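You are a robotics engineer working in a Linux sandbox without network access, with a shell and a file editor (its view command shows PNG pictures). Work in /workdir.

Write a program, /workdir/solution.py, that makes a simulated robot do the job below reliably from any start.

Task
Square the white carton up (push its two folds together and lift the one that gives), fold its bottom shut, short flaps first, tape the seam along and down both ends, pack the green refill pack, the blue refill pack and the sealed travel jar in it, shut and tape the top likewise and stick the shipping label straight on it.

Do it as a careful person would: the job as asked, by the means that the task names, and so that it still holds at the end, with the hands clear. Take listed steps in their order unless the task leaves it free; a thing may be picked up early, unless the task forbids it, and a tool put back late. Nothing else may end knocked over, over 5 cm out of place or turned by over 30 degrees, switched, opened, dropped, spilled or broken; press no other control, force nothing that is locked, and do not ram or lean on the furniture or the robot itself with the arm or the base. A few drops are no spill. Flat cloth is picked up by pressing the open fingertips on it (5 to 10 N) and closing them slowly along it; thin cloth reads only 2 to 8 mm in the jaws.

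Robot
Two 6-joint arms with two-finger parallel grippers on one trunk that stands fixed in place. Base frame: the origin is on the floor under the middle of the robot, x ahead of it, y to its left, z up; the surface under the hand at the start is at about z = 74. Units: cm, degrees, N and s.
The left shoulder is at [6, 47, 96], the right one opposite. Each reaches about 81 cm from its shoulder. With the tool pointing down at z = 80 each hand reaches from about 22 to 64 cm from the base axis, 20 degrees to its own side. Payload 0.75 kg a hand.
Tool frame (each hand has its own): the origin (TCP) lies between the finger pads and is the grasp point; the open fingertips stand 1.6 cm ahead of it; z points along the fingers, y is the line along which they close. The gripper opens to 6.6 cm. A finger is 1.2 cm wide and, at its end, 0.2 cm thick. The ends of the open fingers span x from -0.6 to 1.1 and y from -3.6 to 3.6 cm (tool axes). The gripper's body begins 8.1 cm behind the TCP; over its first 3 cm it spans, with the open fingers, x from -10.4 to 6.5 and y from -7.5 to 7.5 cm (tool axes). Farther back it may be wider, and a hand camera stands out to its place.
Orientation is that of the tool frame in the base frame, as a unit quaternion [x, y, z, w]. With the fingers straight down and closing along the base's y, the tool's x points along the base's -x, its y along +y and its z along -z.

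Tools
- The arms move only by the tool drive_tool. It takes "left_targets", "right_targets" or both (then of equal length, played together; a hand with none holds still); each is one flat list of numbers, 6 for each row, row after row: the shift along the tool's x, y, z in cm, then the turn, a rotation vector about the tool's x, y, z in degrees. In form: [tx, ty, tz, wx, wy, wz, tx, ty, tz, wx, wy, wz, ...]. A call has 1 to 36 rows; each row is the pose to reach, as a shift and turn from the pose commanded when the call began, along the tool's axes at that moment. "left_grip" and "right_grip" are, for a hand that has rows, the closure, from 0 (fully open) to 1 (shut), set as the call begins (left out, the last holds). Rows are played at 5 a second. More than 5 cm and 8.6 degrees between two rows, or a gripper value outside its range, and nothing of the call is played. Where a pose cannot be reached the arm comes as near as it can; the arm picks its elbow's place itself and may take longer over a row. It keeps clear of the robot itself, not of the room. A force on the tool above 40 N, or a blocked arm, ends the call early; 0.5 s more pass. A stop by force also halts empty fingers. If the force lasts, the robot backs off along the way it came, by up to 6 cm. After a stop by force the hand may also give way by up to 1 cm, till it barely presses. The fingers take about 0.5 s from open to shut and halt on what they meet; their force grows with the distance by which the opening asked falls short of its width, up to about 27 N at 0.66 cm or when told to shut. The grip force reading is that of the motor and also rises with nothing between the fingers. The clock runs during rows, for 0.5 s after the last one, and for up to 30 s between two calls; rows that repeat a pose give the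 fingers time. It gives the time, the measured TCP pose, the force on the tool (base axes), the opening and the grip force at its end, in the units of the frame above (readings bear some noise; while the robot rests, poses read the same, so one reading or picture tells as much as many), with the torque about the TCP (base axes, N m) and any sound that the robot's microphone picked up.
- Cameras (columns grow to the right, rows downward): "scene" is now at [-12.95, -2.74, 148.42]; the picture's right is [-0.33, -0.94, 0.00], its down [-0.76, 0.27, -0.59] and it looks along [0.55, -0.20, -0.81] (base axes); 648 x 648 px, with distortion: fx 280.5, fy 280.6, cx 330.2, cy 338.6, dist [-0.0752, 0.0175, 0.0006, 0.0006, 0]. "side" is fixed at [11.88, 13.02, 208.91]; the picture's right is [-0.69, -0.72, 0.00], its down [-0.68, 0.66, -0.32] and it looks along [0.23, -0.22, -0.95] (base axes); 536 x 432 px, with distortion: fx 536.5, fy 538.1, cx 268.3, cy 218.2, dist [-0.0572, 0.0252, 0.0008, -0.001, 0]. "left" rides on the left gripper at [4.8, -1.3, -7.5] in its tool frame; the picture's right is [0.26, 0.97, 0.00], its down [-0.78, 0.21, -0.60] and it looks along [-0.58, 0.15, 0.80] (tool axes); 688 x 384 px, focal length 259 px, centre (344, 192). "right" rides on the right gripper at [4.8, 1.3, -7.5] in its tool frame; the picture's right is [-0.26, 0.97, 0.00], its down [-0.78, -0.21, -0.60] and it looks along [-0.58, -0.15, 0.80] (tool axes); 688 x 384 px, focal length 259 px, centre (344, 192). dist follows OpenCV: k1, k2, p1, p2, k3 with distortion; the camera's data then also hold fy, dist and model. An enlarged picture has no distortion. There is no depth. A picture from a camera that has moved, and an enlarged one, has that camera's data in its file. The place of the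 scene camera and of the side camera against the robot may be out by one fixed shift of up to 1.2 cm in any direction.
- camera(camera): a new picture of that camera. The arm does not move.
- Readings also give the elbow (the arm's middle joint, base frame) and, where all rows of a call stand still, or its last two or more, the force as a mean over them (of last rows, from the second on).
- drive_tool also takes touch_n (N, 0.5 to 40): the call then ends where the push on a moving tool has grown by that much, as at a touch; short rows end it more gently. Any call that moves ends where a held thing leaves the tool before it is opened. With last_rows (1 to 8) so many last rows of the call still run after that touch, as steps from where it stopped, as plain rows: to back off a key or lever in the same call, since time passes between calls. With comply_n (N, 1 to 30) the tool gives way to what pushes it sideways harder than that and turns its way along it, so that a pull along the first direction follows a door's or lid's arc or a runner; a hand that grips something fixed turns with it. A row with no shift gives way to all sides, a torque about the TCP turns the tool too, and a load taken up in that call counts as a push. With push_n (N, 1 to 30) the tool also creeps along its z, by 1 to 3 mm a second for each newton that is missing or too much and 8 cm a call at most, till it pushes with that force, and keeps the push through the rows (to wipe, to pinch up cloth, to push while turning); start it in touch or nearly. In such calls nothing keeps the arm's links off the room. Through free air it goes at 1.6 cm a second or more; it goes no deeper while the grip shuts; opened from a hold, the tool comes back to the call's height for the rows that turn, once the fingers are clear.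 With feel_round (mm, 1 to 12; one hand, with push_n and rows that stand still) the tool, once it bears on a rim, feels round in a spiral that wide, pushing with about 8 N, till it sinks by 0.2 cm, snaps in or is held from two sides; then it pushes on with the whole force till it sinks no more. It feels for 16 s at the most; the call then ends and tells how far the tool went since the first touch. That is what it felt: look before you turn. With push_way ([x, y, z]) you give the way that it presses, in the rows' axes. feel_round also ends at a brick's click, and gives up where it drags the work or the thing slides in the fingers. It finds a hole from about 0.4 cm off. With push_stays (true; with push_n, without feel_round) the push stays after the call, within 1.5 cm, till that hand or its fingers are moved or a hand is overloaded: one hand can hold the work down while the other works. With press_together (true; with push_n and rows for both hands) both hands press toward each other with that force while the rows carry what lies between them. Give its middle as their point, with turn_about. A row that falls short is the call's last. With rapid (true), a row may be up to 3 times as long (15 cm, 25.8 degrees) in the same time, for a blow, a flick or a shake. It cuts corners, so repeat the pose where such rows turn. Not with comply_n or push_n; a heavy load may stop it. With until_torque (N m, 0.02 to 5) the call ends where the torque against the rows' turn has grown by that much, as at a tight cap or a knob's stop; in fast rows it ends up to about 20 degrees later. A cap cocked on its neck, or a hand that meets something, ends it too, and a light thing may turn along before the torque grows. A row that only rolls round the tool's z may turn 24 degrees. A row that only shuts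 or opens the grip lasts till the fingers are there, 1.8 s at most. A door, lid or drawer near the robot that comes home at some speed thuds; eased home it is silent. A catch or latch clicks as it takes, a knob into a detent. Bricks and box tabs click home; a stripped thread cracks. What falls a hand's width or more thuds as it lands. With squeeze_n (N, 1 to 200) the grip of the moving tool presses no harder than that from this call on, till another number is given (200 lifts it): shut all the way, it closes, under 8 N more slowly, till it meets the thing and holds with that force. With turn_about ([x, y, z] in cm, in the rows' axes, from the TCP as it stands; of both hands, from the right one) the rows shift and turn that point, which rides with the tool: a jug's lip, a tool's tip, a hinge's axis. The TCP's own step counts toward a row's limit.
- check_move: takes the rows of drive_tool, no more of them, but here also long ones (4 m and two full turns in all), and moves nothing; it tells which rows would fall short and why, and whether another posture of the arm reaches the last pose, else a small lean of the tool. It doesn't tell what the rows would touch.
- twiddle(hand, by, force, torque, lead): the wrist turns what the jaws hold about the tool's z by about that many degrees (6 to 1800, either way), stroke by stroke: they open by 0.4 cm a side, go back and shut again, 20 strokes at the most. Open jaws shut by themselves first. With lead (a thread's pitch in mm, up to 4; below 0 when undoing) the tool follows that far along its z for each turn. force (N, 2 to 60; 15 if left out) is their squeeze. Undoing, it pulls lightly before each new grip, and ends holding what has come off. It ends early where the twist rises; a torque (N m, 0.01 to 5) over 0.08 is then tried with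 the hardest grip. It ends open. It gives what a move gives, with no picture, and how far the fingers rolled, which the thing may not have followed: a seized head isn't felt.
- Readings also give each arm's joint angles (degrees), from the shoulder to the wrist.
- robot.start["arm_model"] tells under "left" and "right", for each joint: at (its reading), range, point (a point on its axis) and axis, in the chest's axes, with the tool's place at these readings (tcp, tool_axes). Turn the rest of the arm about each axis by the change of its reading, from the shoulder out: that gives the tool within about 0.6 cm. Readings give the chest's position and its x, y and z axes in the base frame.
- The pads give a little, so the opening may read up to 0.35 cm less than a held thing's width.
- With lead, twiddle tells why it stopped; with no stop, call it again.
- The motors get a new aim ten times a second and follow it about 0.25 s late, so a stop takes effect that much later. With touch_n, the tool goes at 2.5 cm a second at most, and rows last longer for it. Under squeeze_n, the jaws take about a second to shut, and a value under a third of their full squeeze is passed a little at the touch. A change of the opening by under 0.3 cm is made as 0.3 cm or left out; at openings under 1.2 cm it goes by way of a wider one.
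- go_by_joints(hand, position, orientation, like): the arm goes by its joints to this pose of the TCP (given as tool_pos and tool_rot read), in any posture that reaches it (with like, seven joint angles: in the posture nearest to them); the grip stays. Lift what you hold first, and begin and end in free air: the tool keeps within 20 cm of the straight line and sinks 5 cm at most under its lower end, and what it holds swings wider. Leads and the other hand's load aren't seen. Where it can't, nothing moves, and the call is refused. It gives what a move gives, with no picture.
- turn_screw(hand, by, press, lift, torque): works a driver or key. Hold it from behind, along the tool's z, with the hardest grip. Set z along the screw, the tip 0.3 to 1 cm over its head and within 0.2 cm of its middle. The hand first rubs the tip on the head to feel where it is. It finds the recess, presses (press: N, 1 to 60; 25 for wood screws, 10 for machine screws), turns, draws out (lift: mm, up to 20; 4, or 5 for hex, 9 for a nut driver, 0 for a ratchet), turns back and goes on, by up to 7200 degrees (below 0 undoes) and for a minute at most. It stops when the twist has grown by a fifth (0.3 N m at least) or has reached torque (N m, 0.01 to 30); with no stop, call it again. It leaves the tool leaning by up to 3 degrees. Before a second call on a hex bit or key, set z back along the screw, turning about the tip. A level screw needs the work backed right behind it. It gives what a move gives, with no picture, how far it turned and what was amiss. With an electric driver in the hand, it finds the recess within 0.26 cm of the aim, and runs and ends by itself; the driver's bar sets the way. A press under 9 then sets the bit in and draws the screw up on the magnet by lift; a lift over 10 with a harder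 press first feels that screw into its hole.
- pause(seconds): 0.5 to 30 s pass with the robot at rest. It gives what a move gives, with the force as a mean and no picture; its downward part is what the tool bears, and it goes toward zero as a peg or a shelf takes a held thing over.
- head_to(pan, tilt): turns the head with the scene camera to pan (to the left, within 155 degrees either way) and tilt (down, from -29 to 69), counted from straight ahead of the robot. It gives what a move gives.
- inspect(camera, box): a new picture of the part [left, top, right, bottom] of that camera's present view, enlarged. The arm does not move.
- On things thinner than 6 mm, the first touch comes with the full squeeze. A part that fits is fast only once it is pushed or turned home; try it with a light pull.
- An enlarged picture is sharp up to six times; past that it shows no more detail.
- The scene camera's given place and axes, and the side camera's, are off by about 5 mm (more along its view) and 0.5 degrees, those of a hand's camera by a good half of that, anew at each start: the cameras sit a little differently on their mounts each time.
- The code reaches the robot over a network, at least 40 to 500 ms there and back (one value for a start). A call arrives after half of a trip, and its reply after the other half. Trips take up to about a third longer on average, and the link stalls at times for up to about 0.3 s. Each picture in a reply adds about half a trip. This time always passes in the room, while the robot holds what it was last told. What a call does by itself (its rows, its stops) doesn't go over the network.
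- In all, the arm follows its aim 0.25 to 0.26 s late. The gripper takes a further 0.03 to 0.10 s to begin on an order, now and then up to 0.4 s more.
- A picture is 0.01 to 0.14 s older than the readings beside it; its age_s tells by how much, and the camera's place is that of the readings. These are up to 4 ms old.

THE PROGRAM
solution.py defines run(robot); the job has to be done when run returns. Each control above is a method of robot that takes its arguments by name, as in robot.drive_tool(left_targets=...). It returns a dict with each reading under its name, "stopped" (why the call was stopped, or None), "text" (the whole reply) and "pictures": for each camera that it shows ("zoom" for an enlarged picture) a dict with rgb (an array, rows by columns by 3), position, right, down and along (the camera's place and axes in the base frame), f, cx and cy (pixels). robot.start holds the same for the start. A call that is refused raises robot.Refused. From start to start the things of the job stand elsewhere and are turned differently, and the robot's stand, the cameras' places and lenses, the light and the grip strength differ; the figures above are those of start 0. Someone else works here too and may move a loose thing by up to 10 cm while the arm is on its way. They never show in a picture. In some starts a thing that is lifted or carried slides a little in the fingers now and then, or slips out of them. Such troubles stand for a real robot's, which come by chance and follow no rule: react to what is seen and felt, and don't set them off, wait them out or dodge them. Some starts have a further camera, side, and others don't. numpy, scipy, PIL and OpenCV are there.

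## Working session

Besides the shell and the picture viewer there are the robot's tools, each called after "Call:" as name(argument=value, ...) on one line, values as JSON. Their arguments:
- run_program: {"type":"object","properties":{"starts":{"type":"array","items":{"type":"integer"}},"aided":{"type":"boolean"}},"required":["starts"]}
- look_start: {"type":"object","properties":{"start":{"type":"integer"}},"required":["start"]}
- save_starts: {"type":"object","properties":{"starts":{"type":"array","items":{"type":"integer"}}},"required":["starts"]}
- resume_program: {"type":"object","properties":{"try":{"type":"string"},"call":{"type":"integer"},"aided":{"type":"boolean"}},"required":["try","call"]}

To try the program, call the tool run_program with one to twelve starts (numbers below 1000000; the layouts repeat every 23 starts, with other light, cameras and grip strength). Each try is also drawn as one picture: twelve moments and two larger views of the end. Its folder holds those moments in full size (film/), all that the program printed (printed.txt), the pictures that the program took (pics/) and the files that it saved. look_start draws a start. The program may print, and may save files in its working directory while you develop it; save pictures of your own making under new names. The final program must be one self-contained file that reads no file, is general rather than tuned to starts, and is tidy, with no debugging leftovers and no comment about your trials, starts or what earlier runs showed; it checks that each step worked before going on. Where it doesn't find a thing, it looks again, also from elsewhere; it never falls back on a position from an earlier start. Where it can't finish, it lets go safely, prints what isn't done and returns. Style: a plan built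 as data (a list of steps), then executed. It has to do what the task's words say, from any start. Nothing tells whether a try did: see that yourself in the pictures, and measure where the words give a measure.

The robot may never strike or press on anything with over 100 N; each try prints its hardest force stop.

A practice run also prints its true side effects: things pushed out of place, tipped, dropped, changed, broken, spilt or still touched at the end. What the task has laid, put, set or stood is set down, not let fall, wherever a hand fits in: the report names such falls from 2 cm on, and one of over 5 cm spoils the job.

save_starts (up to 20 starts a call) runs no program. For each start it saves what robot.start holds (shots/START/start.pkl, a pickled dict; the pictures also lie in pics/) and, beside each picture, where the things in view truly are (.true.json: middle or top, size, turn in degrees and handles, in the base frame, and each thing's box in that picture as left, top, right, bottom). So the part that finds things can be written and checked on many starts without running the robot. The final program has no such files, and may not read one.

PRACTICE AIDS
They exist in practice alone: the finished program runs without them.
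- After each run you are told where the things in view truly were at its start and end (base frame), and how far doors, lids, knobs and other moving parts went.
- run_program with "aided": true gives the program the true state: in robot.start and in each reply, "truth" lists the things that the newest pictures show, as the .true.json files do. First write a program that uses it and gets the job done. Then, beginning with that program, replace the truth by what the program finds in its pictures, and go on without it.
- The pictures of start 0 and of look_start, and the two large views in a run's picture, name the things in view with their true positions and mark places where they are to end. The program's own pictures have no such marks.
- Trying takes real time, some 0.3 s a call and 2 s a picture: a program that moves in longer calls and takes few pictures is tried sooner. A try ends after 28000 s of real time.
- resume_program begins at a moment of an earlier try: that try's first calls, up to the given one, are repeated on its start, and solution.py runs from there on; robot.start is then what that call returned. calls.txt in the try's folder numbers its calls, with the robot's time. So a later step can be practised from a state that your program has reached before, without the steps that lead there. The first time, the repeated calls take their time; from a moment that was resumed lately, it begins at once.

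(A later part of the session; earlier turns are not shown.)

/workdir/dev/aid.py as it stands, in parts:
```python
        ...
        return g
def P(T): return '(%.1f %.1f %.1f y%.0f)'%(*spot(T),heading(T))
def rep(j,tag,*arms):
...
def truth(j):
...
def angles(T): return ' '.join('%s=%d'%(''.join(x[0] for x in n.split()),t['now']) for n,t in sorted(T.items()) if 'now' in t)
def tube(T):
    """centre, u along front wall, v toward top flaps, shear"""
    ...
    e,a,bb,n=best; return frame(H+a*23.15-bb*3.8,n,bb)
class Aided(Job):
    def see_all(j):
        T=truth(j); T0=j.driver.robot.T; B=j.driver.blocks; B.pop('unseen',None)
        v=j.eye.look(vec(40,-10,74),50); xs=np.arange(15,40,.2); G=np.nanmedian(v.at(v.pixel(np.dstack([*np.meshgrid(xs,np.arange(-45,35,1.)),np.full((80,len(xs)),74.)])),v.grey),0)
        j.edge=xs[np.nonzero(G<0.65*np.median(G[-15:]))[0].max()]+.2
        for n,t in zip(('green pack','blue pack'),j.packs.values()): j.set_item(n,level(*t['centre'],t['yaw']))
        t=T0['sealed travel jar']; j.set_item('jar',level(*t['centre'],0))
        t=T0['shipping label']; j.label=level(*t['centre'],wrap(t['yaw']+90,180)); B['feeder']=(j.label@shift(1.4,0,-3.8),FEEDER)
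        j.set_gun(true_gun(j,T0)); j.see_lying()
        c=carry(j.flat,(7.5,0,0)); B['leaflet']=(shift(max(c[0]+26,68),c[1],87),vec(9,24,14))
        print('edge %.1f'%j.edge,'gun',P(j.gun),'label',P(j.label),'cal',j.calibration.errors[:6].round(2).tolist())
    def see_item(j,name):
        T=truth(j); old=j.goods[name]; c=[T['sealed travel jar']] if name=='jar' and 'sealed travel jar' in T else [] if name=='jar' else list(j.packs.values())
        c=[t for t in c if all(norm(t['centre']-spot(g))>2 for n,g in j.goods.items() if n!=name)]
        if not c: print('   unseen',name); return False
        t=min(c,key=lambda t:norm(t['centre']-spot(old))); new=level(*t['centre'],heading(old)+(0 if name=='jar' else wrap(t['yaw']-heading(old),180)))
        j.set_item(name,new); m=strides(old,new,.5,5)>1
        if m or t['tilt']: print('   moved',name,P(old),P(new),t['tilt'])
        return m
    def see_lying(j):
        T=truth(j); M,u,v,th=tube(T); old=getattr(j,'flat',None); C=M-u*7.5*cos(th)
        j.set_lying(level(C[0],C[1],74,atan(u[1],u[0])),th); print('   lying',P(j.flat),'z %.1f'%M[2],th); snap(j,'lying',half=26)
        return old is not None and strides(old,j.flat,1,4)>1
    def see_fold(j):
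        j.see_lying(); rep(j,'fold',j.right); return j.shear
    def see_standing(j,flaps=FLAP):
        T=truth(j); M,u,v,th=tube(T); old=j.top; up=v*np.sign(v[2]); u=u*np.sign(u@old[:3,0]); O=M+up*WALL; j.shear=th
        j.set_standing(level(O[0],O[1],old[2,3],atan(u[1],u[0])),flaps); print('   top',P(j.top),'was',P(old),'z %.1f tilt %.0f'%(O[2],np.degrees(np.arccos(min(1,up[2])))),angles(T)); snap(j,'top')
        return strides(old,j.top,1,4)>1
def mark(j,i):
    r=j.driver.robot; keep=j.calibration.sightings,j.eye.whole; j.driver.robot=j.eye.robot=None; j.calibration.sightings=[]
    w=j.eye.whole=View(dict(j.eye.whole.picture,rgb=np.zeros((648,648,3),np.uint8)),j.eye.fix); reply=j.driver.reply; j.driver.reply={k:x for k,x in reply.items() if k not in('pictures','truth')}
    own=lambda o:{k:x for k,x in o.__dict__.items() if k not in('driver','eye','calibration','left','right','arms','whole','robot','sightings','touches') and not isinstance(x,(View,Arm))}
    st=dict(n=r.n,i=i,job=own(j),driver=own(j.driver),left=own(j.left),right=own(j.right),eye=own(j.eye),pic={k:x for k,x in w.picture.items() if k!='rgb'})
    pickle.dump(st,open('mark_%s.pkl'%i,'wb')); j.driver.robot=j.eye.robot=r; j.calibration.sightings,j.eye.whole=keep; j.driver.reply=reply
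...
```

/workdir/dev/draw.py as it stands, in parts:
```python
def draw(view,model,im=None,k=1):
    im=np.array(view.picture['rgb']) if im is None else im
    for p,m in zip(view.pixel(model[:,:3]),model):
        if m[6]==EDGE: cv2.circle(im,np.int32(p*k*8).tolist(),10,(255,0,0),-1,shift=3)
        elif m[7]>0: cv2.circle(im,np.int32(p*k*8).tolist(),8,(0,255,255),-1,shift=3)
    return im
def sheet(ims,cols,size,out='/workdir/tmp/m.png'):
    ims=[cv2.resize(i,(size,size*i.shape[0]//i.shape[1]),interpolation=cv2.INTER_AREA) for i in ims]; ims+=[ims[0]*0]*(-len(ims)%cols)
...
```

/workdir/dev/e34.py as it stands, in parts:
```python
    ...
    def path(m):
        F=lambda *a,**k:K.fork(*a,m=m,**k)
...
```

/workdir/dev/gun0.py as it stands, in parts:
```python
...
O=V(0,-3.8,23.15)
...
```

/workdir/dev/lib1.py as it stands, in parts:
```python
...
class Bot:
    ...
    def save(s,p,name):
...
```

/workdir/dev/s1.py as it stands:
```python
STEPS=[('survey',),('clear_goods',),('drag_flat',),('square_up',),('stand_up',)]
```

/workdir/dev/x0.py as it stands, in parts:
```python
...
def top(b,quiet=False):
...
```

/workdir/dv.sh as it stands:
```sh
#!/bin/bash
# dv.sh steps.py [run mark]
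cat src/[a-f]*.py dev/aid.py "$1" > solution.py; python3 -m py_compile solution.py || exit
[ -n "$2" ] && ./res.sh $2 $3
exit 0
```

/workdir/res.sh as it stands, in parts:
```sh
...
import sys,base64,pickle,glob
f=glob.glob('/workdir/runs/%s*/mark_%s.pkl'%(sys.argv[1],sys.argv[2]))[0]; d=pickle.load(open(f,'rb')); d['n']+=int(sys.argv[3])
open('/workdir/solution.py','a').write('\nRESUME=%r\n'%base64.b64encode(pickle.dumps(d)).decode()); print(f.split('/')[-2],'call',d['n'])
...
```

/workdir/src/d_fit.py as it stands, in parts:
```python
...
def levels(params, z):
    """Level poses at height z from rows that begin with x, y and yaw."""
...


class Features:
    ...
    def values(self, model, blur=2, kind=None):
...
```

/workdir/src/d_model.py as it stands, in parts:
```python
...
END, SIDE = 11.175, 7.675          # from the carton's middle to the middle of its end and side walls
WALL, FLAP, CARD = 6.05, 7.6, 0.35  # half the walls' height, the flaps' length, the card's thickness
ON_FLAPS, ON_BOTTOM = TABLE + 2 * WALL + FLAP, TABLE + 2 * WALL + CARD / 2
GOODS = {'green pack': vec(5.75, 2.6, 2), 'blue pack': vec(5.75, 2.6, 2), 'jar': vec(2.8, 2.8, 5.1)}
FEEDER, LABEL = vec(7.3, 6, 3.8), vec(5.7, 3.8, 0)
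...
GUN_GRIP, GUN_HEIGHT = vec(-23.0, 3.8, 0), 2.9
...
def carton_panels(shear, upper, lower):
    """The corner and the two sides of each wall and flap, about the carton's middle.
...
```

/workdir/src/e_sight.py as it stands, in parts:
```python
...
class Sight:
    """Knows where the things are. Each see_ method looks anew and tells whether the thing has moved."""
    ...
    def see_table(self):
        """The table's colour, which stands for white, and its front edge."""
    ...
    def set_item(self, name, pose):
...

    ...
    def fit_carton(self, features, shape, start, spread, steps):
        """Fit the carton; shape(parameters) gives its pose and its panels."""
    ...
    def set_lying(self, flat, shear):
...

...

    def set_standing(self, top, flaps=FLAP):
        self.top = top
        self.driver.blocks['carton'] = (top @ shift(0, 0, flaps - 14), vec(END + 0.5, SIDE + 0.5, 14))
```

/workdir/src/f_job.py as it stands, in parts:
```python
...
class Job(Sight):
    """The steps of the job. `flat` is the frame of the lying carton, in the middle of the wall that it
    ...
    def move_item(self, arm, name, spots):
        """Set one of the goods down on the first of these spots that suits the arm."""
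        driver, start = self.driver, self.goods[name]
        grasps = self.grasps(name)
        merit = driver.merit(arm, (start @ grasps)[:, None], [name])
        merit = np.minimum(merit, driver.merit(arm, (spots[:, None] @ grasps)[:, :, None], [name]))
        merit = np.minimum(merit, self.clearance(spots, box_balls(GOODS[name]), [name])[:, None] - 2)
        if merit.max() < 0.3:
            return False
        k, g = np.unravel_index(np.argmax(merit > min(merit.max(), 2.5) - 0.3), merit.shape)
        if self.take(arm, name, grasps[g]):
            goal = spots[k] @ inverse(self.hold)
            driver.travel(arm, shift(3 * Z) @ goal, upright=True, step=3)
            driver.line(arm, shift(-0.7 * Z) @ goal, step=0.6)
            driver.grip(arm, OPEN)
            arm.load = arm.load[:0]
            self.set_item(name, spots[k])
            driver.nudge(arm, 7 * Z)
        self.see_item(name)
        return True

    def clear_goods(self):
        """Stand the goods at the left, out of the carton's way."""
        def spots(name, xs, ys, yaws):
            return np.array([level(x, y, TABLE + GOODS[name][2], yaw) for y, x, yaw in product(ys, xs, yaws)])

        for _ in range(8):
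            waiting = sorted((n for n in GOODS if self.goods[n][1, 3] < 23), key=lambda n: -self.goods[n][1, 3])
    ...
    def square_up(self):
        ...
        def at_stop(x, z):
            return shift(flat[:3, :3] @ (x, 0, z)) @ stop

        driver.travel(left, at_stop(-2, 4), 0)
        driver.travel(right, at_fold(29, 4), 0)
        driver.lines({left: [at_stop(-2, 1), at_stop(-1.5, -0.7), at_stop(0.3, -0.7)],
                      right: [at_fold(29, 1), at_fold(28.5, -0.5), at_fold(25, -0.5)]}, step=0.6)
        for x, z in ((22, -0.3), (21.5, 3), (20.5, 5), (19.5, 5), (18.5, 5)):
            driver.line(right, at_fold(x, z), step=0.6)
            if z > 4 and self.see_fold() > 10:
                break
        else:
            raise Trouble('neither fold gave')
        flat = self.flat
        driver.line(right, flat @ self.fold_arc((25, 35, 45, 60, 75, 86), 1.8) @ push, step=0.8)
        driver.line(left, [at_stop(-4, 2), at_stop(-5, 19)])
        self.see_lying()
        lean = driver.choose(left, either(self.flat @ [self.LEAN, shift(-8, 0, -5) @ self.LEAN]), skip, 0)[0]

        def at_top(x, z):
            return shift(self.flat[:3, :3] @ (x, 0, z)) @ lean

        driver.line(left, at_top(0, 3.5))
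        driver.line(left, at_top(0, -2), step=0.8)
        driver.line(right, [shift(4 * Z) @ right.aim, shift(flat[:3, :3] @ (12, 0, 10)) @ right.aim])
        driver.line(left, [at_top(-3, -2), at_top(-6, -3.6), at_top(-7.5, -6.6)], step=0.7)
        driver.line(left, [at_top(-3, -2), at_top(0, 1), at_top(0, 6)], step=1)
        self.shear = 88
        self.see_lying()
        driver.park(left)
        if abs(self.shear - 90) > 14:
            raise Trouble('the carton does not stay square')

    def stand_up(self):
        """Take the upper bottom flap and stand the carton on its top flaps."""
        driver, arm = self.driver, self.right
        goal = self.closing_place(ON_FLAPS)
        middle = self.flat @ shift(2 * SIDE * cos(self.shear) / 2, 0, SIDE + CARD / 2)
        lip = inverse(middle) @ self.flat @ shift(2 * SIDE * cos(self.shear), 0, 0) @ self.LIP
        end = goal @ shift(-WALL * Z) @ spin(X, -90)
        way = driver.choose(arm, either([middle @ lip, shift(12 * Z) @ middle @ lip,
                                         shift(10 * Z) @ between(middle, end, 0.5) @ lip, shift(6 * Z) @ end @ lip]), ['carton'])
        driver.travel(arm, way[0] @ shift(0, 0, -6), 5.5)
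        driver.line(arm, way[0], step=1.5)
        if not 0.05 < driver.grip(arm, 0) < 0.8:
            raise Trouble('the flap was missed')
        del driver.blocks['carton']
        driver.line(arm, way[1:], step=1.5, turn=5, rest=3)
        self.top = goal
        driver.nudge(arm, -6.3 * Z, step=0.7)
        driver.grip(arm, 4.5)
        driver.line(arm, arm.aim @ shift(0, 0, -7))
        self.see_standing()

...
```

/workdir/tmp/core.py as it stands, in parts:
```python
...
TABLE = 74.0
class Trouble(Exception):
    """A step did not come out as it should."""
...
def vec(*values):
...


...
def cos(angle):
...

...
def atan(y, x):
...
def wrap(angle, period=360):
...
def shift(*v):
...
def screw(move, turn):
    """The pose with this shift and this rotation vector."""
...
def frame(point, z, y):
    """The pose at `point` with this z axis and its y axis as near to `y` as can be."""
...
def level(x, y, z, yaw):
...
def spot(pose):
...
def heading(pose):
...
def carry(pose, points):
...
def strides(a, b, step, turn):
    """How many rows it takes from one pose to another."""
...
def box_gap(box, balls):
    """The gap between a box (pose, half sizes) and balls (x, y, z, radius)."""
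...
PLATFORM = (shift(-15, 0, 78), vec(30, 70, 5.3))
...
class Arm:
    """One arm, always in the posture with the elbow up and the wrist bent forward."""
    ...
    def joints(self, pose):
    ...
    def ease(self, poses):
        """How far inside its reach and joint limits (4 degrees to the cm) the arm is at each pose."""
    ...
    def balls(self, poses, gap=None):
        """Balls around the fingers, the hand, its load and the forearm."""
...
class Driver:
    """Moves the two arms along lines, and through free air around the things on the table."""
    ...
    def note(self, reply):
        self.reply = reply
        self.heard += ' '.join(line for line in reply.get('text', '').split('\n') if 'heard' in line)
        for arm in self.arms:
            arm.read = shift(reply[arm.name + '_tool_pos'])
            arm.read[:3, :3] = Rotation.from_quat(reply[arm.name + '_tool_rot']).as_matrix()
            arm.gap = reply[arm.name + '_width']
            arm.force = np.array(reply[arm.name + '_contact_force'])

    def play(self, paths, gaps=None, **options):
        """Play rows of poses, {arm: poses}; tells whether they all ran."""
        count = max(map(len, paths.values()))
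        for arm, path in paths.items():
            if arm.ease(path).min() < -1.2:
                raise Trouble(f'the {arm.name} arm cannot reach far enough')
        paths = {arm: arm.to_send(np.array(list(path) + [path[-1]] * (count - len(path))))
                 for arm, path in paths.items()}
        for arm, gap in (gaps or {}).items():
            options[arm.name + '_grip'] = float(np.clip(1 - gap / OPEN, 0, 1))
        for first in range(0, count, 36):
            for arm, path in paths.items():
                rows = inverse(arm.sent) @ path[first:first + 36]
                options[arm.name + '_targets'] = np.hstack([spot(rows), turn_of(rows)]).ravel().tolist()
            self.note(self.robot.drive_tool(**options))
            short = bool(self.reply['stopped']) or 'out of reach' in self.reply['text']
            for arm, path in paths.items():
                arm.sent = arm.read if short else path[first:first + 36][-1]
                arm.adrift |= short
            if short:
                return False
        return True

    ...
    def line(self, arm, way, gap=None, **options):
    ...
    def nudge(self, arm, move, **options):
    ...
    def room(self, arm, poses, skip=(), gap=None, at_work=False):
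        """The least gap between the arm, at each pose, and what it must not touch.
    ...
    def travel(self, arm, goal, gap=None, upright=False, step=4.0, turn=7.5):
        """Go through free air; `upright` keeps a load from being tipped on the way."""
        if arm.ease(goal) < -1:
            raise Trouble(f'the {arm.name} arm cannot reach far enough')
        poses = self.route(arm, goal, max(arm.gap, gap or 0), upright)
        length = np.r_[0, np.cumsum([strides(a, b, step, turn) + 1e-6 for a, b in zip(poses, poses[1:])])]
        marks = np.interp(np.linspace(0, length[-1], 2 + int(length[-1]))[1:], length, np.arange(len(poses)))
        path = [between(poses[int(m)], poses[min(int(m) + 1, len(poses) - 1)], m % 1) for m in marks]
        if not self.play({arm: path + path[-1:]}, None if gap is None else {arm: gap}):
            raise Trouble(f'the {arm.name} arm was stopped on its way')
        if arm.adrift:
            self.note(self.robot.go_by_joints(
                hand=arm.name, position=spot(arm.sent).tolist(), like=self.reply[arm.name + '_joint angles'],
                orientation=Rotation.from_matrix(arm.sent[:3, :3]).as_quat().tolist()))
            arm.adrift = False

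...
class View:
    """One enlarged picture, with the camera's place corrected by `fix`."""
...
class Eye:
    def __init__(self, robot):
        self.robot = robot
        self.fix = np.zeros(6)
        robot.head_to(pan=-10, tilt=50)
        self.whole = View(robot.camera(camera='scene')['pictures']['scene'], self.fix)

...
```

```bash
cd /workdir; grep -n "def EP\|def SP\|def GP\|def gunstate\|def E(\|def B(\|def tipat\|def fork" -A7 dev/x*.py dev/lib*.py dev/viz.py | cut -c1-280 | head -90; for f in e34 e35 e36 e48 e49; do echo "## $f"; cat dev/$f.py | cut -c1-260; done
```

```text
dev/x0.py:108:def tipat(p,z,y,off=0,gap=0):
dev/x0.py-109-    R=frame(z,y); return np.array(p)-1.6*R[:,2]+unit(y)*gap/2-0.25*R[:,0],R
dev/x0.py-110-def shift(b,xy,yaw):
dev/x0.py-111-    O,u,w=top(b,True); u1=rot(Z,yaw)@X; w1=np.cross(Z,u1); O1=V(*xy,O[2])
dev/x0.py-112-    P=lambda O,w,d:(O+w*7.33+Z*d,frame(-Z,-w))
dev/x0.py-113-    b.jgo(right=P(O,w,12),rg=0.2); b.go(right=P(O,w,5.5),step=2); b.grip('right',1,squeeze_n=200)
dev/x0.py-114-    b.go(right=P(O1,w1,5.8),step=1,turn=3,hold=2); b.grip('right',0.2); b.go(right=P(O1,w1,12)); return top(b)
dev/x0.py-115-def seq(b,h,paths,**kw): pass
--
dev/x1.py:21:    def B(s,a,c,d): return s.O+s.u*a+s.w*c+Z*d
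dev/x1.py:22:    def E(s,e,a,c,d,g=6.6,lam=0,el=38,side=None):
dev/x1.py-23-        u,w=s.u,s.w; side=side or e
dev/x1.py-24-        R=rot(u,side*lam)@frame(-e*u*cs(el)-Z*sn(el),-e*w)
dev/x1.py-25-        return s.B(e*a,side*c,d)-R[:,1]*g/2*side*e-1.6*R[:,2],R
dev/x1.py:26:    def fork(s,a,si,h,g,lam,outer=False,m=1):
dev/x1.py-27-        u,w=s.u,s.w; up=Z*cs(lam)-w*sn(lam); n=w*cs(lam)+Z*sn(lam); R=frame(-up,n*m)
dev/x1.py-28-        return s.B(a,7.33-si,h)+n*g/2*(-1 if outer else 1)+up*1.6,R
dev/x1.py-29-def G(g): return float(np.clip(1-g/6.6,0,1))
dev/x1.py:30:def EP(K,e,a,s,h,lam,el=38,off=0):
dev/x1.py-31-    """tips' middle at a along, s inward of the hinge, h up; off: the named point lies off cm outward of the middle"""
dev/x1.py-32-    u,w=K.u,K.w; R=rot(u,e*lam*K.sg)@frame(-e*u*cs(el)-Z*sn(el),-e*w)
dev/x1.py-33-    return K.B(e*a,e*(7.33-s),h)+R[:,1]*off-1.6*R[:,2],R@rot(Z,180 if e>0 else 0)
dev/x1.py-34-Box.sg=1
dev/x1.py:35:def gunstate(b,K=None,tag=''):
dev/x1.py-36-    b.cam('side'); b.cam('scene'); t=b.tr['blue tape gun']; H=np.array(t['handles'][0]); d=unit(np.array(t['centre'])-H)
dev/x1.py-37-    p,R=b.pose('right'); y=unit(R[:,1]-d*(d@R[:,1])); a=d*cs(10.5)-y*sn(10.5); bb=y*cs(10.5)+d*sn(10.5); P=H+a*23.15-bb*3.8
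dev/x1.py-38-    p0,R0=b.cmd['right']; Rg=frame(a,bb)
dev/x1.py-39-    if K is not None:
dev/x1.py-40-        q=P-K.O; print(tag,'roller u %.1f w %.1f h %.1f lean %.0f side %.0f'%(q@K.u,q@K.w,q[2],np.degrees(np.arctan2(-a@K.u,-a[2])),np.degrees(np.arcsin(a@K.w))),'F',b.last['right_contact_force'],'err',p-p0,'old' if t['time']<b.last['time']-.01 else '')
dev/x1.py-41-    return Rg.T@(p0-P),Rg.T@R0
dev/x1.py:42:def GP(K,a,c,h,lean,T):
dev/x1.py-43-    Rg=frame(-Z*cs(lean)-K.u*sn(lean),-K.u*cs(lean)+Z*sn(lean))
dev/x1.py-44-    return K.B(a,c,h)+Rg@T[0],Rg@T[1]
--
dev/x2.py:13:def gunstate(b,K=None,tag=''):
dev/x2.py-14-    P,Rg,ph,e=guntrue(b); p0,R0=b.cmd['right']; p,R=b.pose('right'); a=Rg[:,2]; n=Rg[:,0]
dev/x2.py-15-    if K is not None:
dev/x2.py-16-        q=P-K.O; K.q=V(q@K.u,q@K.w,q[2]); print(tag,'roller u %.1f w %.1f h %.1f lean %.0f tilt %.1f yaw %.1f'%(*K.q,np.degrees(np.arctan2(-a@K.u,-a[2])),np.degrees(np.arcsin(n[2])),np.degrees(np.arcsin(n@K.u))),'(ph %.1f e %.1f)'%(ph,e),'F',b.last['right_contact_for
dev/x2.py-17-    return Rg.T@(p0-P),Rg.T@R0
--
dev/x3.py:1:def SP(K,e,a,h,el,m,c=0,gap=0):
dev/x3.py-2-    """jaws in the upright plane along the carton; the inner fingertip at a, h"""
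dev/x3.py-3-    z=-e*K.u*cs(el)-Z*sn(el); y=-e*K.u*sn(el)+Z*cs(el)
dev/x3.py-4-    return K.B(e*a,c,h)-y*gap/2-z*1.6,frame(z,y*m)
dev/x3.py-5-def pick(b,h,f):
dev/x3.py-6-    S=[(feasible(b,h,f(m)),m) for m in(1,-1)]; print(h,[(round(s),m,-f(m)[0][1][:,0]) for s,m in S]); return f(max(S)[1])
## e34
def run(robot):
    b=bot(robot); b.cam('scene')
    K=Box(b)
    arc=lambda al,r=4.5:(10.83-r*sn(al),-0.45+r*cs(al))
    g=3.0
    def path(m):
        F=lambda *a,**k:K.fork(*a,m=m,**k)
        S=[F(16,11.5,10,0,0),F(14,11.5,4.5,0,0)]+[F(arc(al)[0]+0.5,11.5,arc(al)[1],0,0) for al in(0,25,50,70,90)]+[F(7.3,11,-1.1,0,0)]
        A=[F(7.5,9,9,0,0),F(7.5,2,9,g,0),F(7.5,2,3,g,0),F(6.8,2,-1,g,0)]
        Bq=[F(6.8,2.2,-1.1,g,10),F(6.8,2.5,-1.1,g,22),F(6.8,3.0,-1.1,g,36)]
        C=[F(6.8,r*sn(t),r*cs(t),g,l,outer=True) for r,t,l in((2.5,38,30),(4.5,42,25),(5,60,22))]
        D=[F(6.8,r*sn(t),r*cs(t),g,l,outer=True) for r,t,l in((5,75,12),(5,90,3))]+[F(6.8,5,-1.2,g,0,outer=True)]
        return S,A,Bq,C,D
    m=max((1,-1),key=lambda m:feasible(b,'right',sum(path(m),[]))); print('fork',[(m,feasible(b,'right',sum(path(m),[]))) for m in(1,-1)])
    S,A,Bq,C,D=path(m)
    b.jgo(right=S[0],rg=1); b.go(right=S[1:],step=1,hold=1); K.look('sweep'); b.rep('sweep','right')
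    b.go(right=A[0]); K.see(); S,A,Bq,C,D=path(m); b.mark('creased')
    b.go(right=A[1],rg=G(g)); b.go(right=A[2:],step=1,hold=1); K.look('fork'); b.rep('fork','right')
    b.go(right=Bq,step=1,turn=4,hold=1); K.look('roll'); b.rep('roll','right')
    b.go(right=C,step=0.7,turn=4,hold=1); K.look('c'); b.rep('c','right')
    b.go(right=D,step=0.7,turn=4,hold=1); K.look('d'); b.rep('d','right'); b.mark('far')
## e35
def run(robot):
    b=bot(robot); b.cam('scene')
    K=Box(b); m=-1
    F=lambda *a,**k:K.fork(*a,m=m,**k)
    def PIN(r,lam): return F(6.8,r*sn(lam),r*cs(lam),0,lam)
    b.go(right=F(7.3,1.7,9,3.4,0),rg=G(3.4)); b.go(right=[F(7.3,1.7,3,3.4,0),F(6.8,1.7,-1,3.4,0)],step=1,hold=1)
    b.grip('right',G(1.3)); K.look(); b.rep('fork')
    b.go(right=[PIN(-1,10),PIN(-1,22),PIN(-.8,32),PIN(-0.3,44)],step=1,turn=4,hold=1); K.look('roll'); b.rep('roll')
    b.go(right=[PIN(1,44),PIN(3.3,42)],step=0.7,turn=4,hold=1); K.look('out'); b.rep('out'); b.mark('out')
    O=lambda s,h,l,g=4:F(6.8,s,h,g,l,outer=True)
    b.go(right=[O(4.2,3.6,25),O(6,3,15)],step=1,turn=5,rg=G(4),hold=1); K.look('c'); b.rep('c')
    b.go(right=[O(6,1,5),O(5.2,-1.2,-5)],step=0.7,turn=4,hold=1); K.look('d'); b.rep('d'); b.mark('far')
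## e36
def run(robot):
    b=bot(robot); b.cam('scene')
    K=Box(b)
    print(EP(K,1,6.5,0,0,40)[1][:,2],EP(K,-1,6.5,0,0,40)[1][:,2])
    b.jgo(right=EP(K,1,14,0,11,0),rg=G(4.6)); b.go(right=[EP(K,1,12,0,7,0),EP(K,1,7.5,0,4.5,0)]); b.go(right=EP(K,1,7,0,-1.1,0),step=1,hold=1)
    b.go(left=EP(K,-1,7,0,-1.0,0),right=(None,None),lg=G(1.3),rg=G(1.3),hold=4); K.see(); b.rep('fork'); b.mark('forks')
    def both(L,**kw): b.go(left=[EP(K,-1,a,r*sn(l),r*cs(l),l) for a,r,l in L],right=[EP(K,1,a,r*sn(l),r*cs(l),l) for a,r,l in L],hold=1,**kw)
    both([(7,-1,12),(7,-.8,25)],step=1,turn=4); K.look('r25'); b.rep('25')
    both([(7,-.3,36),(7,.8,45)],step=1,turn=4); K.look('r45'); b.rep('45')
    both([(7.3,2.2,52),(7.6,3.5,60)],step=0.7,turn=4); K.look(); b.go(left=(None,None),right=(None,None),lg=1,rg=1,hold=3); K.look('r60'); b.rep('60'); b.mark('r60')
## e48
def run(robot):
    b=bot(robot); b.cam('scene')
    K=Box(b); T=gunstate(b,K); b.rep('','left')
    g=lambda a,c,h,l:GP(K,a,c,h,l,T)
    b.go(right=g(-14,0,-7.5,5),step=0.5); T=gunstate(b,K,'out'); c=0
    for a in(-12.5,-11.5,-10.5,-9.5,-8.5): c-=K.q[1]*0.5; b.go(right=g(a,c,-7.5,3),step=0.5); gunstate(b,K,'in')
    K.look()
    for h in(-6,-5,-4,-3,-2,-1,0): c-=K.q[1]*0.5; b.go(right=g(-8.5,c,h,5),step=0.5); gunstate(b,K,'up')
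    K.look('edge'); b.mark('edge',T=T,c=c)
## e49
def SP(K,e,a,h,el,m,c=0,gap=0):
    """jaws in the upright plane along the carton; the inner fingertip at a, h"""
    z=-e*K.u*cs(el)-Z*sn(el); y=-e*K.u*sn(el)+Z*cs(el)
    return K.B(e*a,c,h)-y*gap/2-z*1.6,frame(z,y*m)
def pick(b,h,f):
    S=[(feasible(b,h,f(m)),m) for m in(1,-1)]; print(h,[(round(s),m,-f(m)[0][1][:,0]) for s,m in S]); return f(max(S)[1])
def run(robot):
    b=bot(robot); b.cam('scene')
    K=Box(b); arc=lambda al,r=5:(10.83-r*sn(al)+.4*cs(al),-0.45+r*cs(al)+.4*sn(al))
    S=lambda e:lambda m:[SP(K,e,14,10,50,m),SP(K,e,13,4.5,50,m)]+[SP(K,e,*arc(al),50,m) for al in(0,25,50,70,90,112)]
    L=pick(b,'left',S(-1)); R=pick(b,'right',S(1))
    b.jgo(left=L[0],right=R[0],lg=1,rg=1); b.go(left=L[1:],right=R[1:],step=1,hold=1); K.look('sweep'); b.rep('sweep')
    b.go(left=(L[-1][0]+Z*10-K.u*12,L[-1][1]),right=(R[-1][0]+Z*12,R[-1][1])); K.see('up'); b.mark('swept')
    for e in(1,-1):
        C=pick(b,'right',lambda m:[SP(K,e,6,h,90,m,gap=6.6) for h in(12,4,-3.5)]+[SP(K,e,9.5,-4,90,m,gap=2.2)])
        b.jgo(right=C[0],rg=0); b.go(right=C[1:3],step=1,hold=1); K.look('down'); b.rep('down','right')
        b.go(right=C[3],rg=G(2.2),step=1.2,hold=3); K.look('crease'); b.rep('crease','right')
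        b.go(right=C[2],rg=0,step=1.2); b.go(right=C[0],step=2); K.see('after')
    b.mark('creased')
```

```bash
cd /workdir; python3 - <<'E'
import re
s=open('src/e_sight.py').read()
s=s[:s.index("    def set_standing")]+'''    def set_standing(self, top):
        self.top = top
        height = FLAP * max(cos(self.flaps).max(), 0.05)
        self.driver.blocks['carton'] = (top @ shift(0, 0, height - 14), vec(END + 0.5, SIDE + 0.5, 14))

    def standing_shape(self, params):
        lower = np.full(4, 0 if self.top[2, 3] > ON_BOTTOM + 1 else 90)
        return levels(params, self.top[2, 3] - WALL), carton_panels(params[..., 3], params[..., 4:], lower)

    def see_standing(self, spread=(11, 11, 25), give=(30, 30, 30, 30)):
        """`give` is by how much the angles of the left, right, near and far flap may have changed."""
        old = self.top
        features = self.features(carry(old, -3 * Z), 19 + max(spread[:2]))
        found, self.quality = self.fit_carton(
            features, self.standing_shape, (*spot(old)[:2], heading(old), self.shear, *self.flaps),
            (*spread, 12 * (self.shear != 90), *give), (1, 1, 4, 6, 8, 8, 8, 8))
        if self.quality < 0.25:
            raise Trouble('the carton is not to be seen')
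        self.shear, self.flaps = found[3], found[4:]
        self.set_standing(levels(found, old[2, 3]))
        return strides(old, self.top, 1, 4) > 1
'''
open('src/e_sight.py','w').write(s)
s=open('src/f_job.py').read()
s=s.replace('''            if z > 4 and self.see_fold() > 10:
                break''','''            if z > 4:
                self.see_lying((2, 2, 6), 35)
                if self.shear > 10:
                    break''')
s=s.replace('''        driver.line(left, [at_stop(-4, 2), at_stop(-5, 19)])
        self.see_lying()''','''        driver.line(left, [at_stop(-4, 2), at_stop(-5, 19)])
        self.shear = 85
        self.see_lying((3, 3, 10), 25)''')
s=s.replace('''        self.shear = 88
        self.see_lying()''','''        self.shear = 88
        self.see_lying((5, 5, 15), 35)''')
s=s.replace('''        self.top = goal
        driver.nudge(arm, -6.3''','''        self.top, self.flaps = goal, np.zeros(4)
        driver.nudge(arm, -6.3''')
open('src/f_job.py','w').write(s)
s=open('dev/aid.py').read()
a=s.index('class Aided'); b=s.index('def mark')
s=s[:a]+'''def tcar(j):
    T=truth(j)
    try:
        M,u,v,th=tube(T); return M,u,v,th,T
    except Exception: return None,None,None,None,T
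class Aided(Job):
    def features(j,point,half):
        f=Job.features(j,point,half); j.lastview=f.view; return f
    def keep(j,name,T=None):
        v=j.lastview; j.k=getattr(j,'k',0)+1; n='v%03d_%s'%(j.k,name); Image.fromarray(np.asarray(v.picture['rgb'])).save(n+'.png')
        meta=dict(pic={k:x for k,x in v.picture.items() if k!='rgb'},fix=j.eye.fix,truth=T,arms=[(a.name,a.pose,a.gap,a.load) for a in j.driver.arms],state={k:x for k,x in j.__dict__.items() if isinstance(x,(np.ndarray,float,int,dict))},blocks=j.driver.blocks)
        pickle.dump(meta,open(n+'.pkl','wb')); return j.k
    def see_all(j):
        Job.see_all(j); print('edge %.1f'%j.edge,'gun',P(j.gun),'label',P(j.label),[P(g) for g in j.goods.values()])
    def see_item(j,name,*a):
        old=j.goods[name]; m=Job.see_item(j,name,*a)
        if m and not a: print('   moved',name,P(old),P(j.goods[name]))
        return m
    def see_lying(j,*a):
        try: return Job.see_lying(j,*a)
        finally:
            M,u,v,th,T=tcar(j); k=j.keep('lying',T); s=''
            if M is not None: C=M-u*7.5*cos(th); s='true (%.1f %.1f y%.0f) z %.1f sh %.0f'%(C[0],C[1],atan(u[1],u[0]),M[2],th)
            print('   v%d lying'%k,P(j.flat),'sh %.0f q %.2f'%(j.shear,j.quality),s)
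    def see_standing(j,*a,**kw):
        try: return Job.see_standing(j,*a,**kw)
        finally:
            M,u,v,th,T=tcar(j); k=j.keep('top',T); s=''
            if M is not None:
                up=v*np.sign(v[2]); u=u*np.sign(u@j.top[:3,0]); O=M+up*WALL; e='bottom' if v[2]<0 else 'top'
                s='true (%.1f %.1f y%.0f) z %.1f tilt %.0f sh %.0f '%(O[0],O[1],atan(u[1],u[0]),O[2],np.degrees(np.arccos(min(1,up[2]))),th)+angles({n:t for n,t in T.items() if e in n})
            print('   v%d top'%k,P(j.top),'sh %.0f'%j.shear,j.flaps.round(),'q %.2f'%j.quality,s)
'''+s[b:]
open('dev/aid.py','w').write(s)
E
./dv.sh dev/s1.py
```

```text
(no output)
```

Call:
run_program(starts=[4], aided=true)

```text
start 4: the program ran to its end; ended at 194 s after 92 calls; force stops 0; side effects: order green is still touched; picture: runs/079_start4/film.png
truly, at the start (base frame, cm): white carton middle [41.8, -15.2, 74.2], turned -83.0 degrees; refill pack middle [27.1, 10.4, 76.0], turned -79.0 degrees; white carton inside top [36.3, -15.9, 81.8], turned -83.0 degrees; refill pack middle [36.3, 15.5, 76.0], turned 77.0 degrees; sealed travel jar middle [42.0, 28.5, 79.1], turned 160.0 degrees; shipping label middle [46.7, 13.5, 81.5], turned -83.0 degrees; white carton left bottom flap middle [31.9, -12.9, 74.8], turned to 0.0 degrees (shut 90.0, open 0.0); white carton front bottom flap middle [32.0, -16.4, 74.2], turned to 0.0 degrees (shut 90.0, open 0.0); white carton left wall middle [41.3, -11.7, 74.8], turned to 2.0 degrees (shut 90.0, open 0.0); label feeder middle [49.3, 13.8, 77.7], turned -83.0 degrees; white carton left top flap middle [50.7, -10.4, 74.8], turned to 0.0 degrees (shut 90.0, open 0.0); white carton back bottom flap middle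 [33.9, -31.3, 75.1], turned to 0.0 degrees (shut 90.0, open 0.0); white carton front top flap middle [51.6, -13.9, 74.2], turned to 0.0 degrees (shut 90.0, open 0.0); white carton back wall middle [43.7, -30.0, 75.1], turned to 178.0 degrees (shut 90.0, open 0.0); white carton back top flap middle [53.5, -28.7, 75.1], turned to 0.0 degrees (shut 90.0, open 0.0); leaflet middle [69.8, -19.6, 87.3], turned -87.0 degrees
truly, at the end (base frame, cm): white carton middle [41.8, -15.2, 74.2], turned -83.0 degrees; refill pack middle [26.8, 11.0, 78.7], turned -79.0 degrees; white carton inside top [36.3, -15.9, 81.8], turned -83.0 degrees; refill pack middle [36.3, 15.5, 76.0], turned 77.0 degrees; sealed travel jar middle [42.0, 28.5, 79.1], turned 160.0 degrees; shipping label middle [46.7, 13.5, 81.5], turned -83.0 degrees; label feeder middle [49.3, 13.8, 77.7], turned -83.0 degrees; white carton left bottom flap middle [31.9, -12.9, 74.8], turned to 0.0 degrees (shut 90.0, open 0.0); white carton left wall middle [41.3, -11.7, 74.8], turned to 2.0 degrees (shut 90.0, open 0.0); white carton front bottom flap middle [32.0, -16.4, 74.2], turned to 0.0 degrees (shut 90.0, open 0.0); white carton left top flap middle [50.7, -10.4, 74.8], turned to 0.0 degrees (shut 90.0, open 0.0); white carton front top flap middle [51.6, -13.9, 74.2], turned to 0.0 degrees (shut 90.0, open 0.0); white carton back bottom flap middle [33.9, -31.3, 75.1], turned to 0.0 degrees (shut 90.0, open 0.0); white carton back wall middle [43.7, -30.0, 75.1], turned to 178.0 degrees (shut 90.0, open 0.0)
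truly, parts that move: white carton left bottom flap turns from 90 (shut) to 0 (open) degrees: 0 at the start, 0 to 0 on the way, 0 at the end; white carton front bottom flap turns from 90 (shut) to 0 (open) degrees: 0 at the start, 0 to 0 on the way, 0 at the end; white carton left wall turns from 90 (shut) to 0 (open) degrees: 2 at the start, 2 to 2 on the way, 2 at the end; white carton left top flap turns from 90 (shut) to 0 (open) degrees: 0 at the start, 0 to 0 on the way, 0 at the end; white carton back bottom flap turns from 90 (shut) to 0 (open) degrees: 0 at the start, 0 to 0 on the way, 0 at the end; white carton front top flap turns from 90 (shut) to 0 (open) degrees: 0 at the start, 0 to 0 on the way, 0 at the end; white carton back wall turns from 90 (shut) to 0 (open) degrees: 178 at the start, 178 to 178 on the way, 178 at the end; white carton back top flap turns from 90 (shut) to 0 (open) degrees: 0 at the start, 0 to 0 on the way, 0 at the end
   v1 lying (41.9 -15.5 74.0 y-82) sh 2 q 0.63 
edge 22.2 gun (64.3 -62.5 76.9 y-3) label (46.8 13.3 81.5 y7) ['(27.1 10.1 76.0 y-79)', '(36.4 15.3 76.0 y77)', '(42.1 28.2 79.1 y0)']
   [58 drive_tool] stopped in row 9 (left hand): the force on the tool changed by as much as was asked; the c []
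   [64 drive_tool] stopped in row 9 (right hand): the force on the tool changed by as much as was asked; the  []
   v2 lying (42.0 -15.5 74.0 y-83) sh 2 q 0.62 
edge 22.4 gun (64.4 -62.7 76.9 y-4) label (46.9 13.3 81.5 y6) ['(27.2 10.1 76.0 y-79)', '(36.5 15.3 76.0 y78)', '(42.1 28.2 79.1 y0)']
#1 survey done: call 81 t=154 cpu 19 margin 0.0
TROUBLE clear_goods no free way for the left arm
   at l tip [26.8 10.9 78.4] err [-0.4  0.7 -1.6] F [-1.   0.  -9.4] w 5.02 ease 3.5
   at r tip [ 21.6 -70.  105.9] err [-0.  -0.  -0.5] F [-0.2 -0.6 -1.6] w 0.0 ease 8.3
```

```bash
cd /workdir; cat dev/lay.py; cat > dev/dry.py <<'E'
import glob,pickle,sys,time,traceback
src=''.join(open(f).read() for f in sorted(glob.glob('/workdir/src/[a-f]*.py'))); exec(compile(src,'/workdir/tmp/all.py','exec')); open('/workdir/tmp/all.py','w').write(src)
exec(open('/workdir/dev/draw.py').read())
np.set_printoptions(precision=1,suppress=True,linewidth=170)
def P(T): return '(%.1f %.1f %.1f y%.0f)'%(*spot(T),heading(T))
class Stub:
    def __init__(s,poses):
        s.p=dict(poses); s.w={'left':6.6,'right':6.6}; s.t=0; s.hold={'left':0,'right':0}; s.start=s.reply(); s.n=0
    def reply(s):
        r=dict(stopped=None,text='',time=s.t)
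        for h,p in s.p.items():
            r[h+'_tool_pos']=spot(p); r[h+'_tool_rot']=Rotation.from_matrix(p[:3,:3]).as_quat(); r[h+'_width']=s.w[h]; r[h+'_contact_force']=[0,0,0]; r[h+'_joint angles']=[0]*7
        return r
    def drive_tool(s,**k):
        s.n+=1
        for h in s.p:
            if h+'_targets' in k:
                rows=np.reshape(k[h+'_targets'],(-1,6)); T=[np.eye(4)]+[screw(r[:3],r[3:]) for r in rows]
                assert len(rows)<=36
                assert max(strides(a,b,5,8.6) for a,b in zip(T,T[1:]))<=1,'row too long'
                s.p[h]=s.p[h]@T[-1]; n=len(rows)
            if h+'_grip' in k: s.w[h]=max(6.6*(1-k[h+'_grip']),s.hold[h])
        s.t+=n*.2+.7; return s.reply()
    def go_by_joints(s,**k): return s.reply()
    def pause(s,**k): return s.reply()
def load(run,mark,cls):
    st=pickle.load(open(glob.glob('/workdir/runs/%s*/mark_%s.pkl'%(run,mark))[0],'rb')); j=cls.__new__(cls); j.__dict__.update(st['job'])
    d=j.driver=Driver.__new__(Driver); d.__dict__.update(st['driver']); d.left,d.right=d.arms=j.left,j.right=Arm('left'),Arm('right'); j.left.__dict__.update(st['left']); j.right.__dict__.update(st['right'])
    d.robot=Stub({a.name:a.sent for a in d.arms}); d.note(d.robot.start)
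    e=j.eye=Eye.__new__(Eye); e.__dict__.update(st['eye']); e.whole=View(dict(st['pic'],rgb=np.zeros((648,648,3),np.uint8)),e.fix)
    return j
class Dry(Job):
    def see_item(j,*a): return False
    def see_gun(j,*a): return False
    def see_lying(j,spread=None,give=0):
        j.set_lying(j.flat,25 if give==35 and j.shear<10 else j.shear); return False
    def see_standing(j,*a,**k): j.set_standing(j.top); return False
    def take(j,arm,name,grasp):
        j.driver.robot.hold[arm.name]=2*GOODS[name][1]-.15
        try: return Job.take(j,arm,name,grasp)
        finally: j.driver.robot.hold[arm.name]=0
    def stand_up(j):
        j.driver.robot.hold['right']=.3; Job.stand_up(j); j.driver.robot.hold['right']=0
E
cat > tmp/t.py <<'E'
exec(open('/workdir/dev/dry.py').read())
j=load('079',1,Dry)
r0=Driver.route
def route(d,arm,goal,gap,up):
    try: return r0(d,arm,goal,gap,up)
    except Trouble:
        ends=np.array([arm.aim,goal]); print(P(arm.aim),P(goal),arm.joints(ends),d.room(arm,ends,gap=gap),arm.ease(ends))
        b=arm.balls(ends,gap)
        for n,x in [('plat',PLATFORM),*d.blocks.items()]: print(n,box_gap(x,b).min(-1))
        raise
Driver.route=route
j.clear_goods()
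E
python3 tmp/t.py 2>&1 | tail -20
```

```text
import json,glob,pickle,numpy as np,cv2
def truth(s):
    T={}
    for f in sorted(glob.glob(f'/workdir/shots/{s}/pics/*true.json')):
        d=json.load(open(f)); L=[v for v in d.values() if isinstance(v,list)][0]
        for t in L:
            n=t['name']
            if n=='refill pack': n+=str(t['centre'][:2])
            T[n]=t
    return T
def rect(c,sz,yaw):
    a=np.radians(yaw); u=np.array([np.cos(a),np.sin(a)]); v=np.array([-u[1],u[0]])
    return np.array([np.array(c[:2])+u*i*sz[0]/2+v*j*sz[1]/2 for i,j in((1,1),(1,-1),(-1,-1),(-1,1))])
if __name__=='__main__':
    S=3.0; ims=[]
    for s in range(23):
        T=truth(s); im=np.full((int(65*S),int(125*S),3),255,np.uint8)
        px=lambda P:np.round(np.stack([(50-np.array(P)[...,1])*S,(80-np.array(P)[...,0])*S],-1)).astype(np.int32)
        for x in range(20,80,10): cv2.line(im,tuple(px([x,50])),tuple(px([x,-75])),(230,230,230))
        for y in range(-70,50,10): cv2.line(im,tuple(px([15,y])),tuple(px([80,y])),(230,230,230) if y else (160,160,160))
        cv2.circle(im,tuple(px([6,47])),int(60*S),(255,180,180)); cv2.circle(im,tuple(px([6,47])),int(76*S),(255,180,180)); cv2.circle(im,tuple(px([6,-47])),int(60*S),(180,255,180))
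        for n,t in T.items():
            if n=='white carton':
                a=np.radians(t['yaw']); u=np.array([np.cos(a),np.sin(a)])
                cv2.polylines(im,[px(rect(np.array(t['centre'][:2])+7.5*u,(37,27.5),t['yaw']))],True,(0,0,0))
            elif n.startswith('refill'): cv2.fillPoly(im,[px(rect(t['centre'],t['size'],t['yaw']))],(0,160,0))
            elif 'jar' in n: cv2.circle(im,tuple(px(t['centre'][:2])),int(2.8*S),(0,120,220),-1)
            elif 'feeder' in n: cv2.polylines(im,[px(rect(t['centre'],t['size'],t['yaw']))],True,(60,60,60),2)
            elif 'label' in n: cv2.polylines(im,[px(rect(t['centre'],t['size'],t['yaw']))],True,(200,0,200))
            elif 'gun' in n:
                a=np.radians(t['yaw']); u=np.array([np.cos(a),np.sin(a)]); v=np.array([-u[1],u[0]]); H=np.array(t['handles'][0][:2])
                cv2.fillPoly(im,[px(rect(H,(12.8,2.3),t['yaw']))],(255,0,0)); cv2.circle(im,tuple(px(H+12.6*u+2.4*v)),int(5.4*S),(0,140,255),2); cv2.circle(im,tuple(px(H+23.15*u-3.8*v)),int(1.2*S),(0,0,0),-1)
            elif 'white' not in n: print(s,n,t.get('centre'),t.get('size'))
        cv2.putText(im,str(s),(3,14),0,0.5,(0,0,255),1); cv2.rectangle(im,(0,0),(im.shape[1]-1,im.shape[0]-1),(0,0,0)); ims.append(im)
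    ims.append(ims[0]*0)
    cv2.imwrite('/workdir/tmp/m.png',np.vstack([np.hstack(ims[i:i+4]) for i in range(0,24,4)]))
    ~~~~~~~~~~~~~^^
  File "/workdir/tmp/all.py", line 1088, in clear_goods
    if not any(self.move_item(self.left, name, spots(name, np.arange(54, self.edge + 8, -2), (35, 31, 27), (0, -30)))
           ~~~^^^^^^^^^^^^^^^^^^^^^^^^^^^^^^^^^^^^^^^^^^^^^^^^^^^^^^^^^^^^^^^^^^^^^^^^^^^^^^^^^^^^^^^^^^^^^^^^^^^^^^^
               for name in waiting):
               ^^^^^^^^^^^^^^^^^^^^
  File "/workdir/tmp/all.py", line 1088, in <genexpr>
    if not any(self.move_item(self.left, name, spots(name, np.arange(54, self.edge + 8, -2), (35, 31, 27), (0, -30)))
               ~~~~~~~~~~~~~~^^^^^^^^^^^^^^^^^^^^^^^^^^^^^^^^^^^^^^^^^^^^^^^^^^^^^^^^^^^^^^^^^^^^^^^^^^^^^^^^^^^^^^^^
  File "/workdir/tmp/all.py", line 1070, in move_item
    driver.travel(arm, shift(3 * Z) @ goal, upright=True, step=3)
    ~~~~~~~~~~~~~^^^^^^^^^^^^^^^^^^^^^^^^^^^^^^^^^^^^^^^^^^^^^^^^
  File "/workdir/tmp/all.py", line 382, in travel
    poses = self.route(arm, goal, max(arm.gap, gap or 0), upright)
  File "/workdir/tmp/t.py", line 5, in route
    try: return r0(d,arm,goal,gap,up)
                ~~^^^^^^^^^^^^^^^^^^^
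  File "/workdir/tmp/all.py", line 376, in route
    raise Trouble(f'no free way for the {arm.name} arm')
Trouble: no free way for the left arm
```

```bash
cd /workdir; python3 tmp/t.py 2>&1 | head -12
```

```text
(27.1 10.5 81.0 y-79) (53.7 35.0 80.0 y0) [[ -60.    27.   102.3   -0.    50.6 -161.2]
 [ -14.1   38.9   82.4    0.    58.7  165.9]] [2.7 2.7] [3.4 2.3]
plat [ 6.3 28.7]
leaflet [25.9 22.8]
blue pack [ 2.7 14.2]
jar [13.8  3.3]
feeder [8.7 9.2]
gun [53.7 77.5]
carton [10.2 32.3]
Traceback (most recent call last):
  File "/workdir/tmp/t.py", line 12, in <module>
    j.clear_goods()
```

```bash
cd /workdir; python3 - <<'E'
s=open('src/f_job.py').read()
s=s.replace('''        merit = driver.merit(arm, (start @ grasps)[:, None], [name])
        merit = np.minimum(merit, driver.merit(arm, (spots[:, None] @ grasps)[:, :, None], [name]))
''','''        merit = driver.merit(arm, np.stack(np.broadcast_arrays(start @ grasps, spots[:, None] @ grasps), 2), [name])
''')
s=s.replace('''for y, x, yaw in product(ys, xs, yaws)])

        for _ in range(8):''','''for y, x, yaw, back in
                             product(ys, xs, yaws, (0, 180))])

        for _ in range(8):''').replace("np.array([level(x, y, TABLE + GOODS[name][2], yaw) for y","np.array([level(x, y, TABLE + GOODS[name][2], yaw + back) for y")
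open('src/f_job.py','w').write(s)
E
cat >> dev/dry.py <<'E'
sys.path.insert(0,'/workdir/dev'); import lay
def fresh(s,cls):
    T=lay.truth(s); st=pickle.load(open('/workdir/shots/%d/start.pkl'%s,'rb')); j=cls.__new__(cls)
    d=j.driver=Driver(Stub({'left':frame((22,52,108),-Z,Y),'right':frame((22,-70,108),-Z,Y)})); j.left,j.right=d.arms; j.goods={}; j.shear=2
    for a in d.arms: a.adrift=False
    e=j.eye=Eye.__new__(Eye); e.fix=np.zeros(6); e.whole=View(st['pictures']['scene'],e.fix); e.look=lambda *a:e.whole; Sight.see_table(j)
    for n,t in zip(('green pack','blue pack'),[t for n,t in T.items() if n.startswith('refill')]): j.set_item(n,level(*t['centre'],t['yaw']))
    j.set_item('jar',level(*T['sealed travel jar']['centre'],0)); t=T['shipping label']; j.label=level(*t['centre'],wrap(t['yaw']+90,180)); d.blocks['feeder']=(j.label@shift(1.4,0,-3.8),FEEDER)
    t=T['white carton']; j.set_lying(level(*t['centre'][:2],74,t['yaw']),2)
    if 'blue tape gun' in T: t=T['blue tape gun']; j.gun=level(*t['handles'][0][:2],74+GUN_HEIGHT,t['yaw'])@shift(-GUN_GRIP)
    else: j.gun=level(64,-64,76.9,0)
    d.blocks['gun']=(j.gun@shift(-14,5,0),vec(15.5,6.7,GUN_HEIGHT))
    far=carry(j.flat,[(-END,14,0),(26,14,0)]); d.blocks['leaflet']=(shift(min(far[:,0].max()+1,62)+15,far[:,1].mean(),87),vec(15,26,14))
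    return j
def dryrun(starts,steps,cls=Dry):
    for s in starts:
        j=fresh(s,cls); out='%2d e%.0f'%(s,j.edge); t0=time.time()
        for name,*a in steps:
            j.margin=None
            try: getattr(j,name)(*a)
            except Trouble as e: out+=' !!%s: %s'%(name,e); break
            if j.margin is not None: out+=' %s %s m%.1f'%(name[:5],P(j.top if hasattr(j,'top') else j.flat).replace(' 74.0','').replace(' 93.7','').replace(' 86.3',''),j.margin)
        print(out,'t%.0f cpu%.0f'%(j.driver.robot.t,time.time()-t0),flush=True)
E
cat > tmp/t.py <<'E'
exec(open('/workdir/dev/dry.py').read())
dryrun(range(int(sys.argv[1]),23,2),[('clear_goods',),('drag_flat',),('square_up',),('stand_up',)])
E
export OMP_NUM_THREADS=1 OPENBLAS_NUM_THREADS=1; python3 tmp/t.py 0 > tmp/o0 2>&1 & python3 tmp/t.py 1 > tmp/o1 2>&1; wait; cat tmp/o0 tmp/o1 | sort -n | cut -c1-200
```

```text
    dryrun(range(int(sys.argv[1]),23,2),[('clear_goods',),('drag_flat',),('square_up',),('stand_up',)])
    dryrun(range(int(sys.argv[1]),23,2),[('clear_goods',),('drag_flat',),('square_up',),('stand_up',)])
    ~~~~~~^^^^^^^^^^^^^^^^^^^^^^^^^^^^^^^^^^^^^^^^^^^^^^^^^^^^^^^^^^^^^^^^^^^^^^^^^^^^^^^^^^^^^^^^^^^^^
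    ~~~~~~^^^^^^^^^^^^^^^^^^^^^^^^^^^^^^^^^^^^^^^^^^^^^^^^^^^^^^^^^^^^^^^^^^^^^^^^^^^^^^^^^^^^^^^^^^^^^
  File "/workdir/tmp/t.py", line 2, in <module>
  File "/workdir/tmp/t.py", line 2, in <module>
  File "<string>", line 52, in fresh
  File "<string>", line 52, in fresh
  File "<string>", line 60, in dryrun
  File "<string>", line 60, in dryrun
 0 e26 drag_ (35.6 -10.0 y-80) m0.9 stand (35.6 -8.0 y-90) m2.3 t156 cpu3
KeyError: 'white carton'
KeyError: 'white carton'
Traceback (most recent call last):
Traceback (most recent call last):
```

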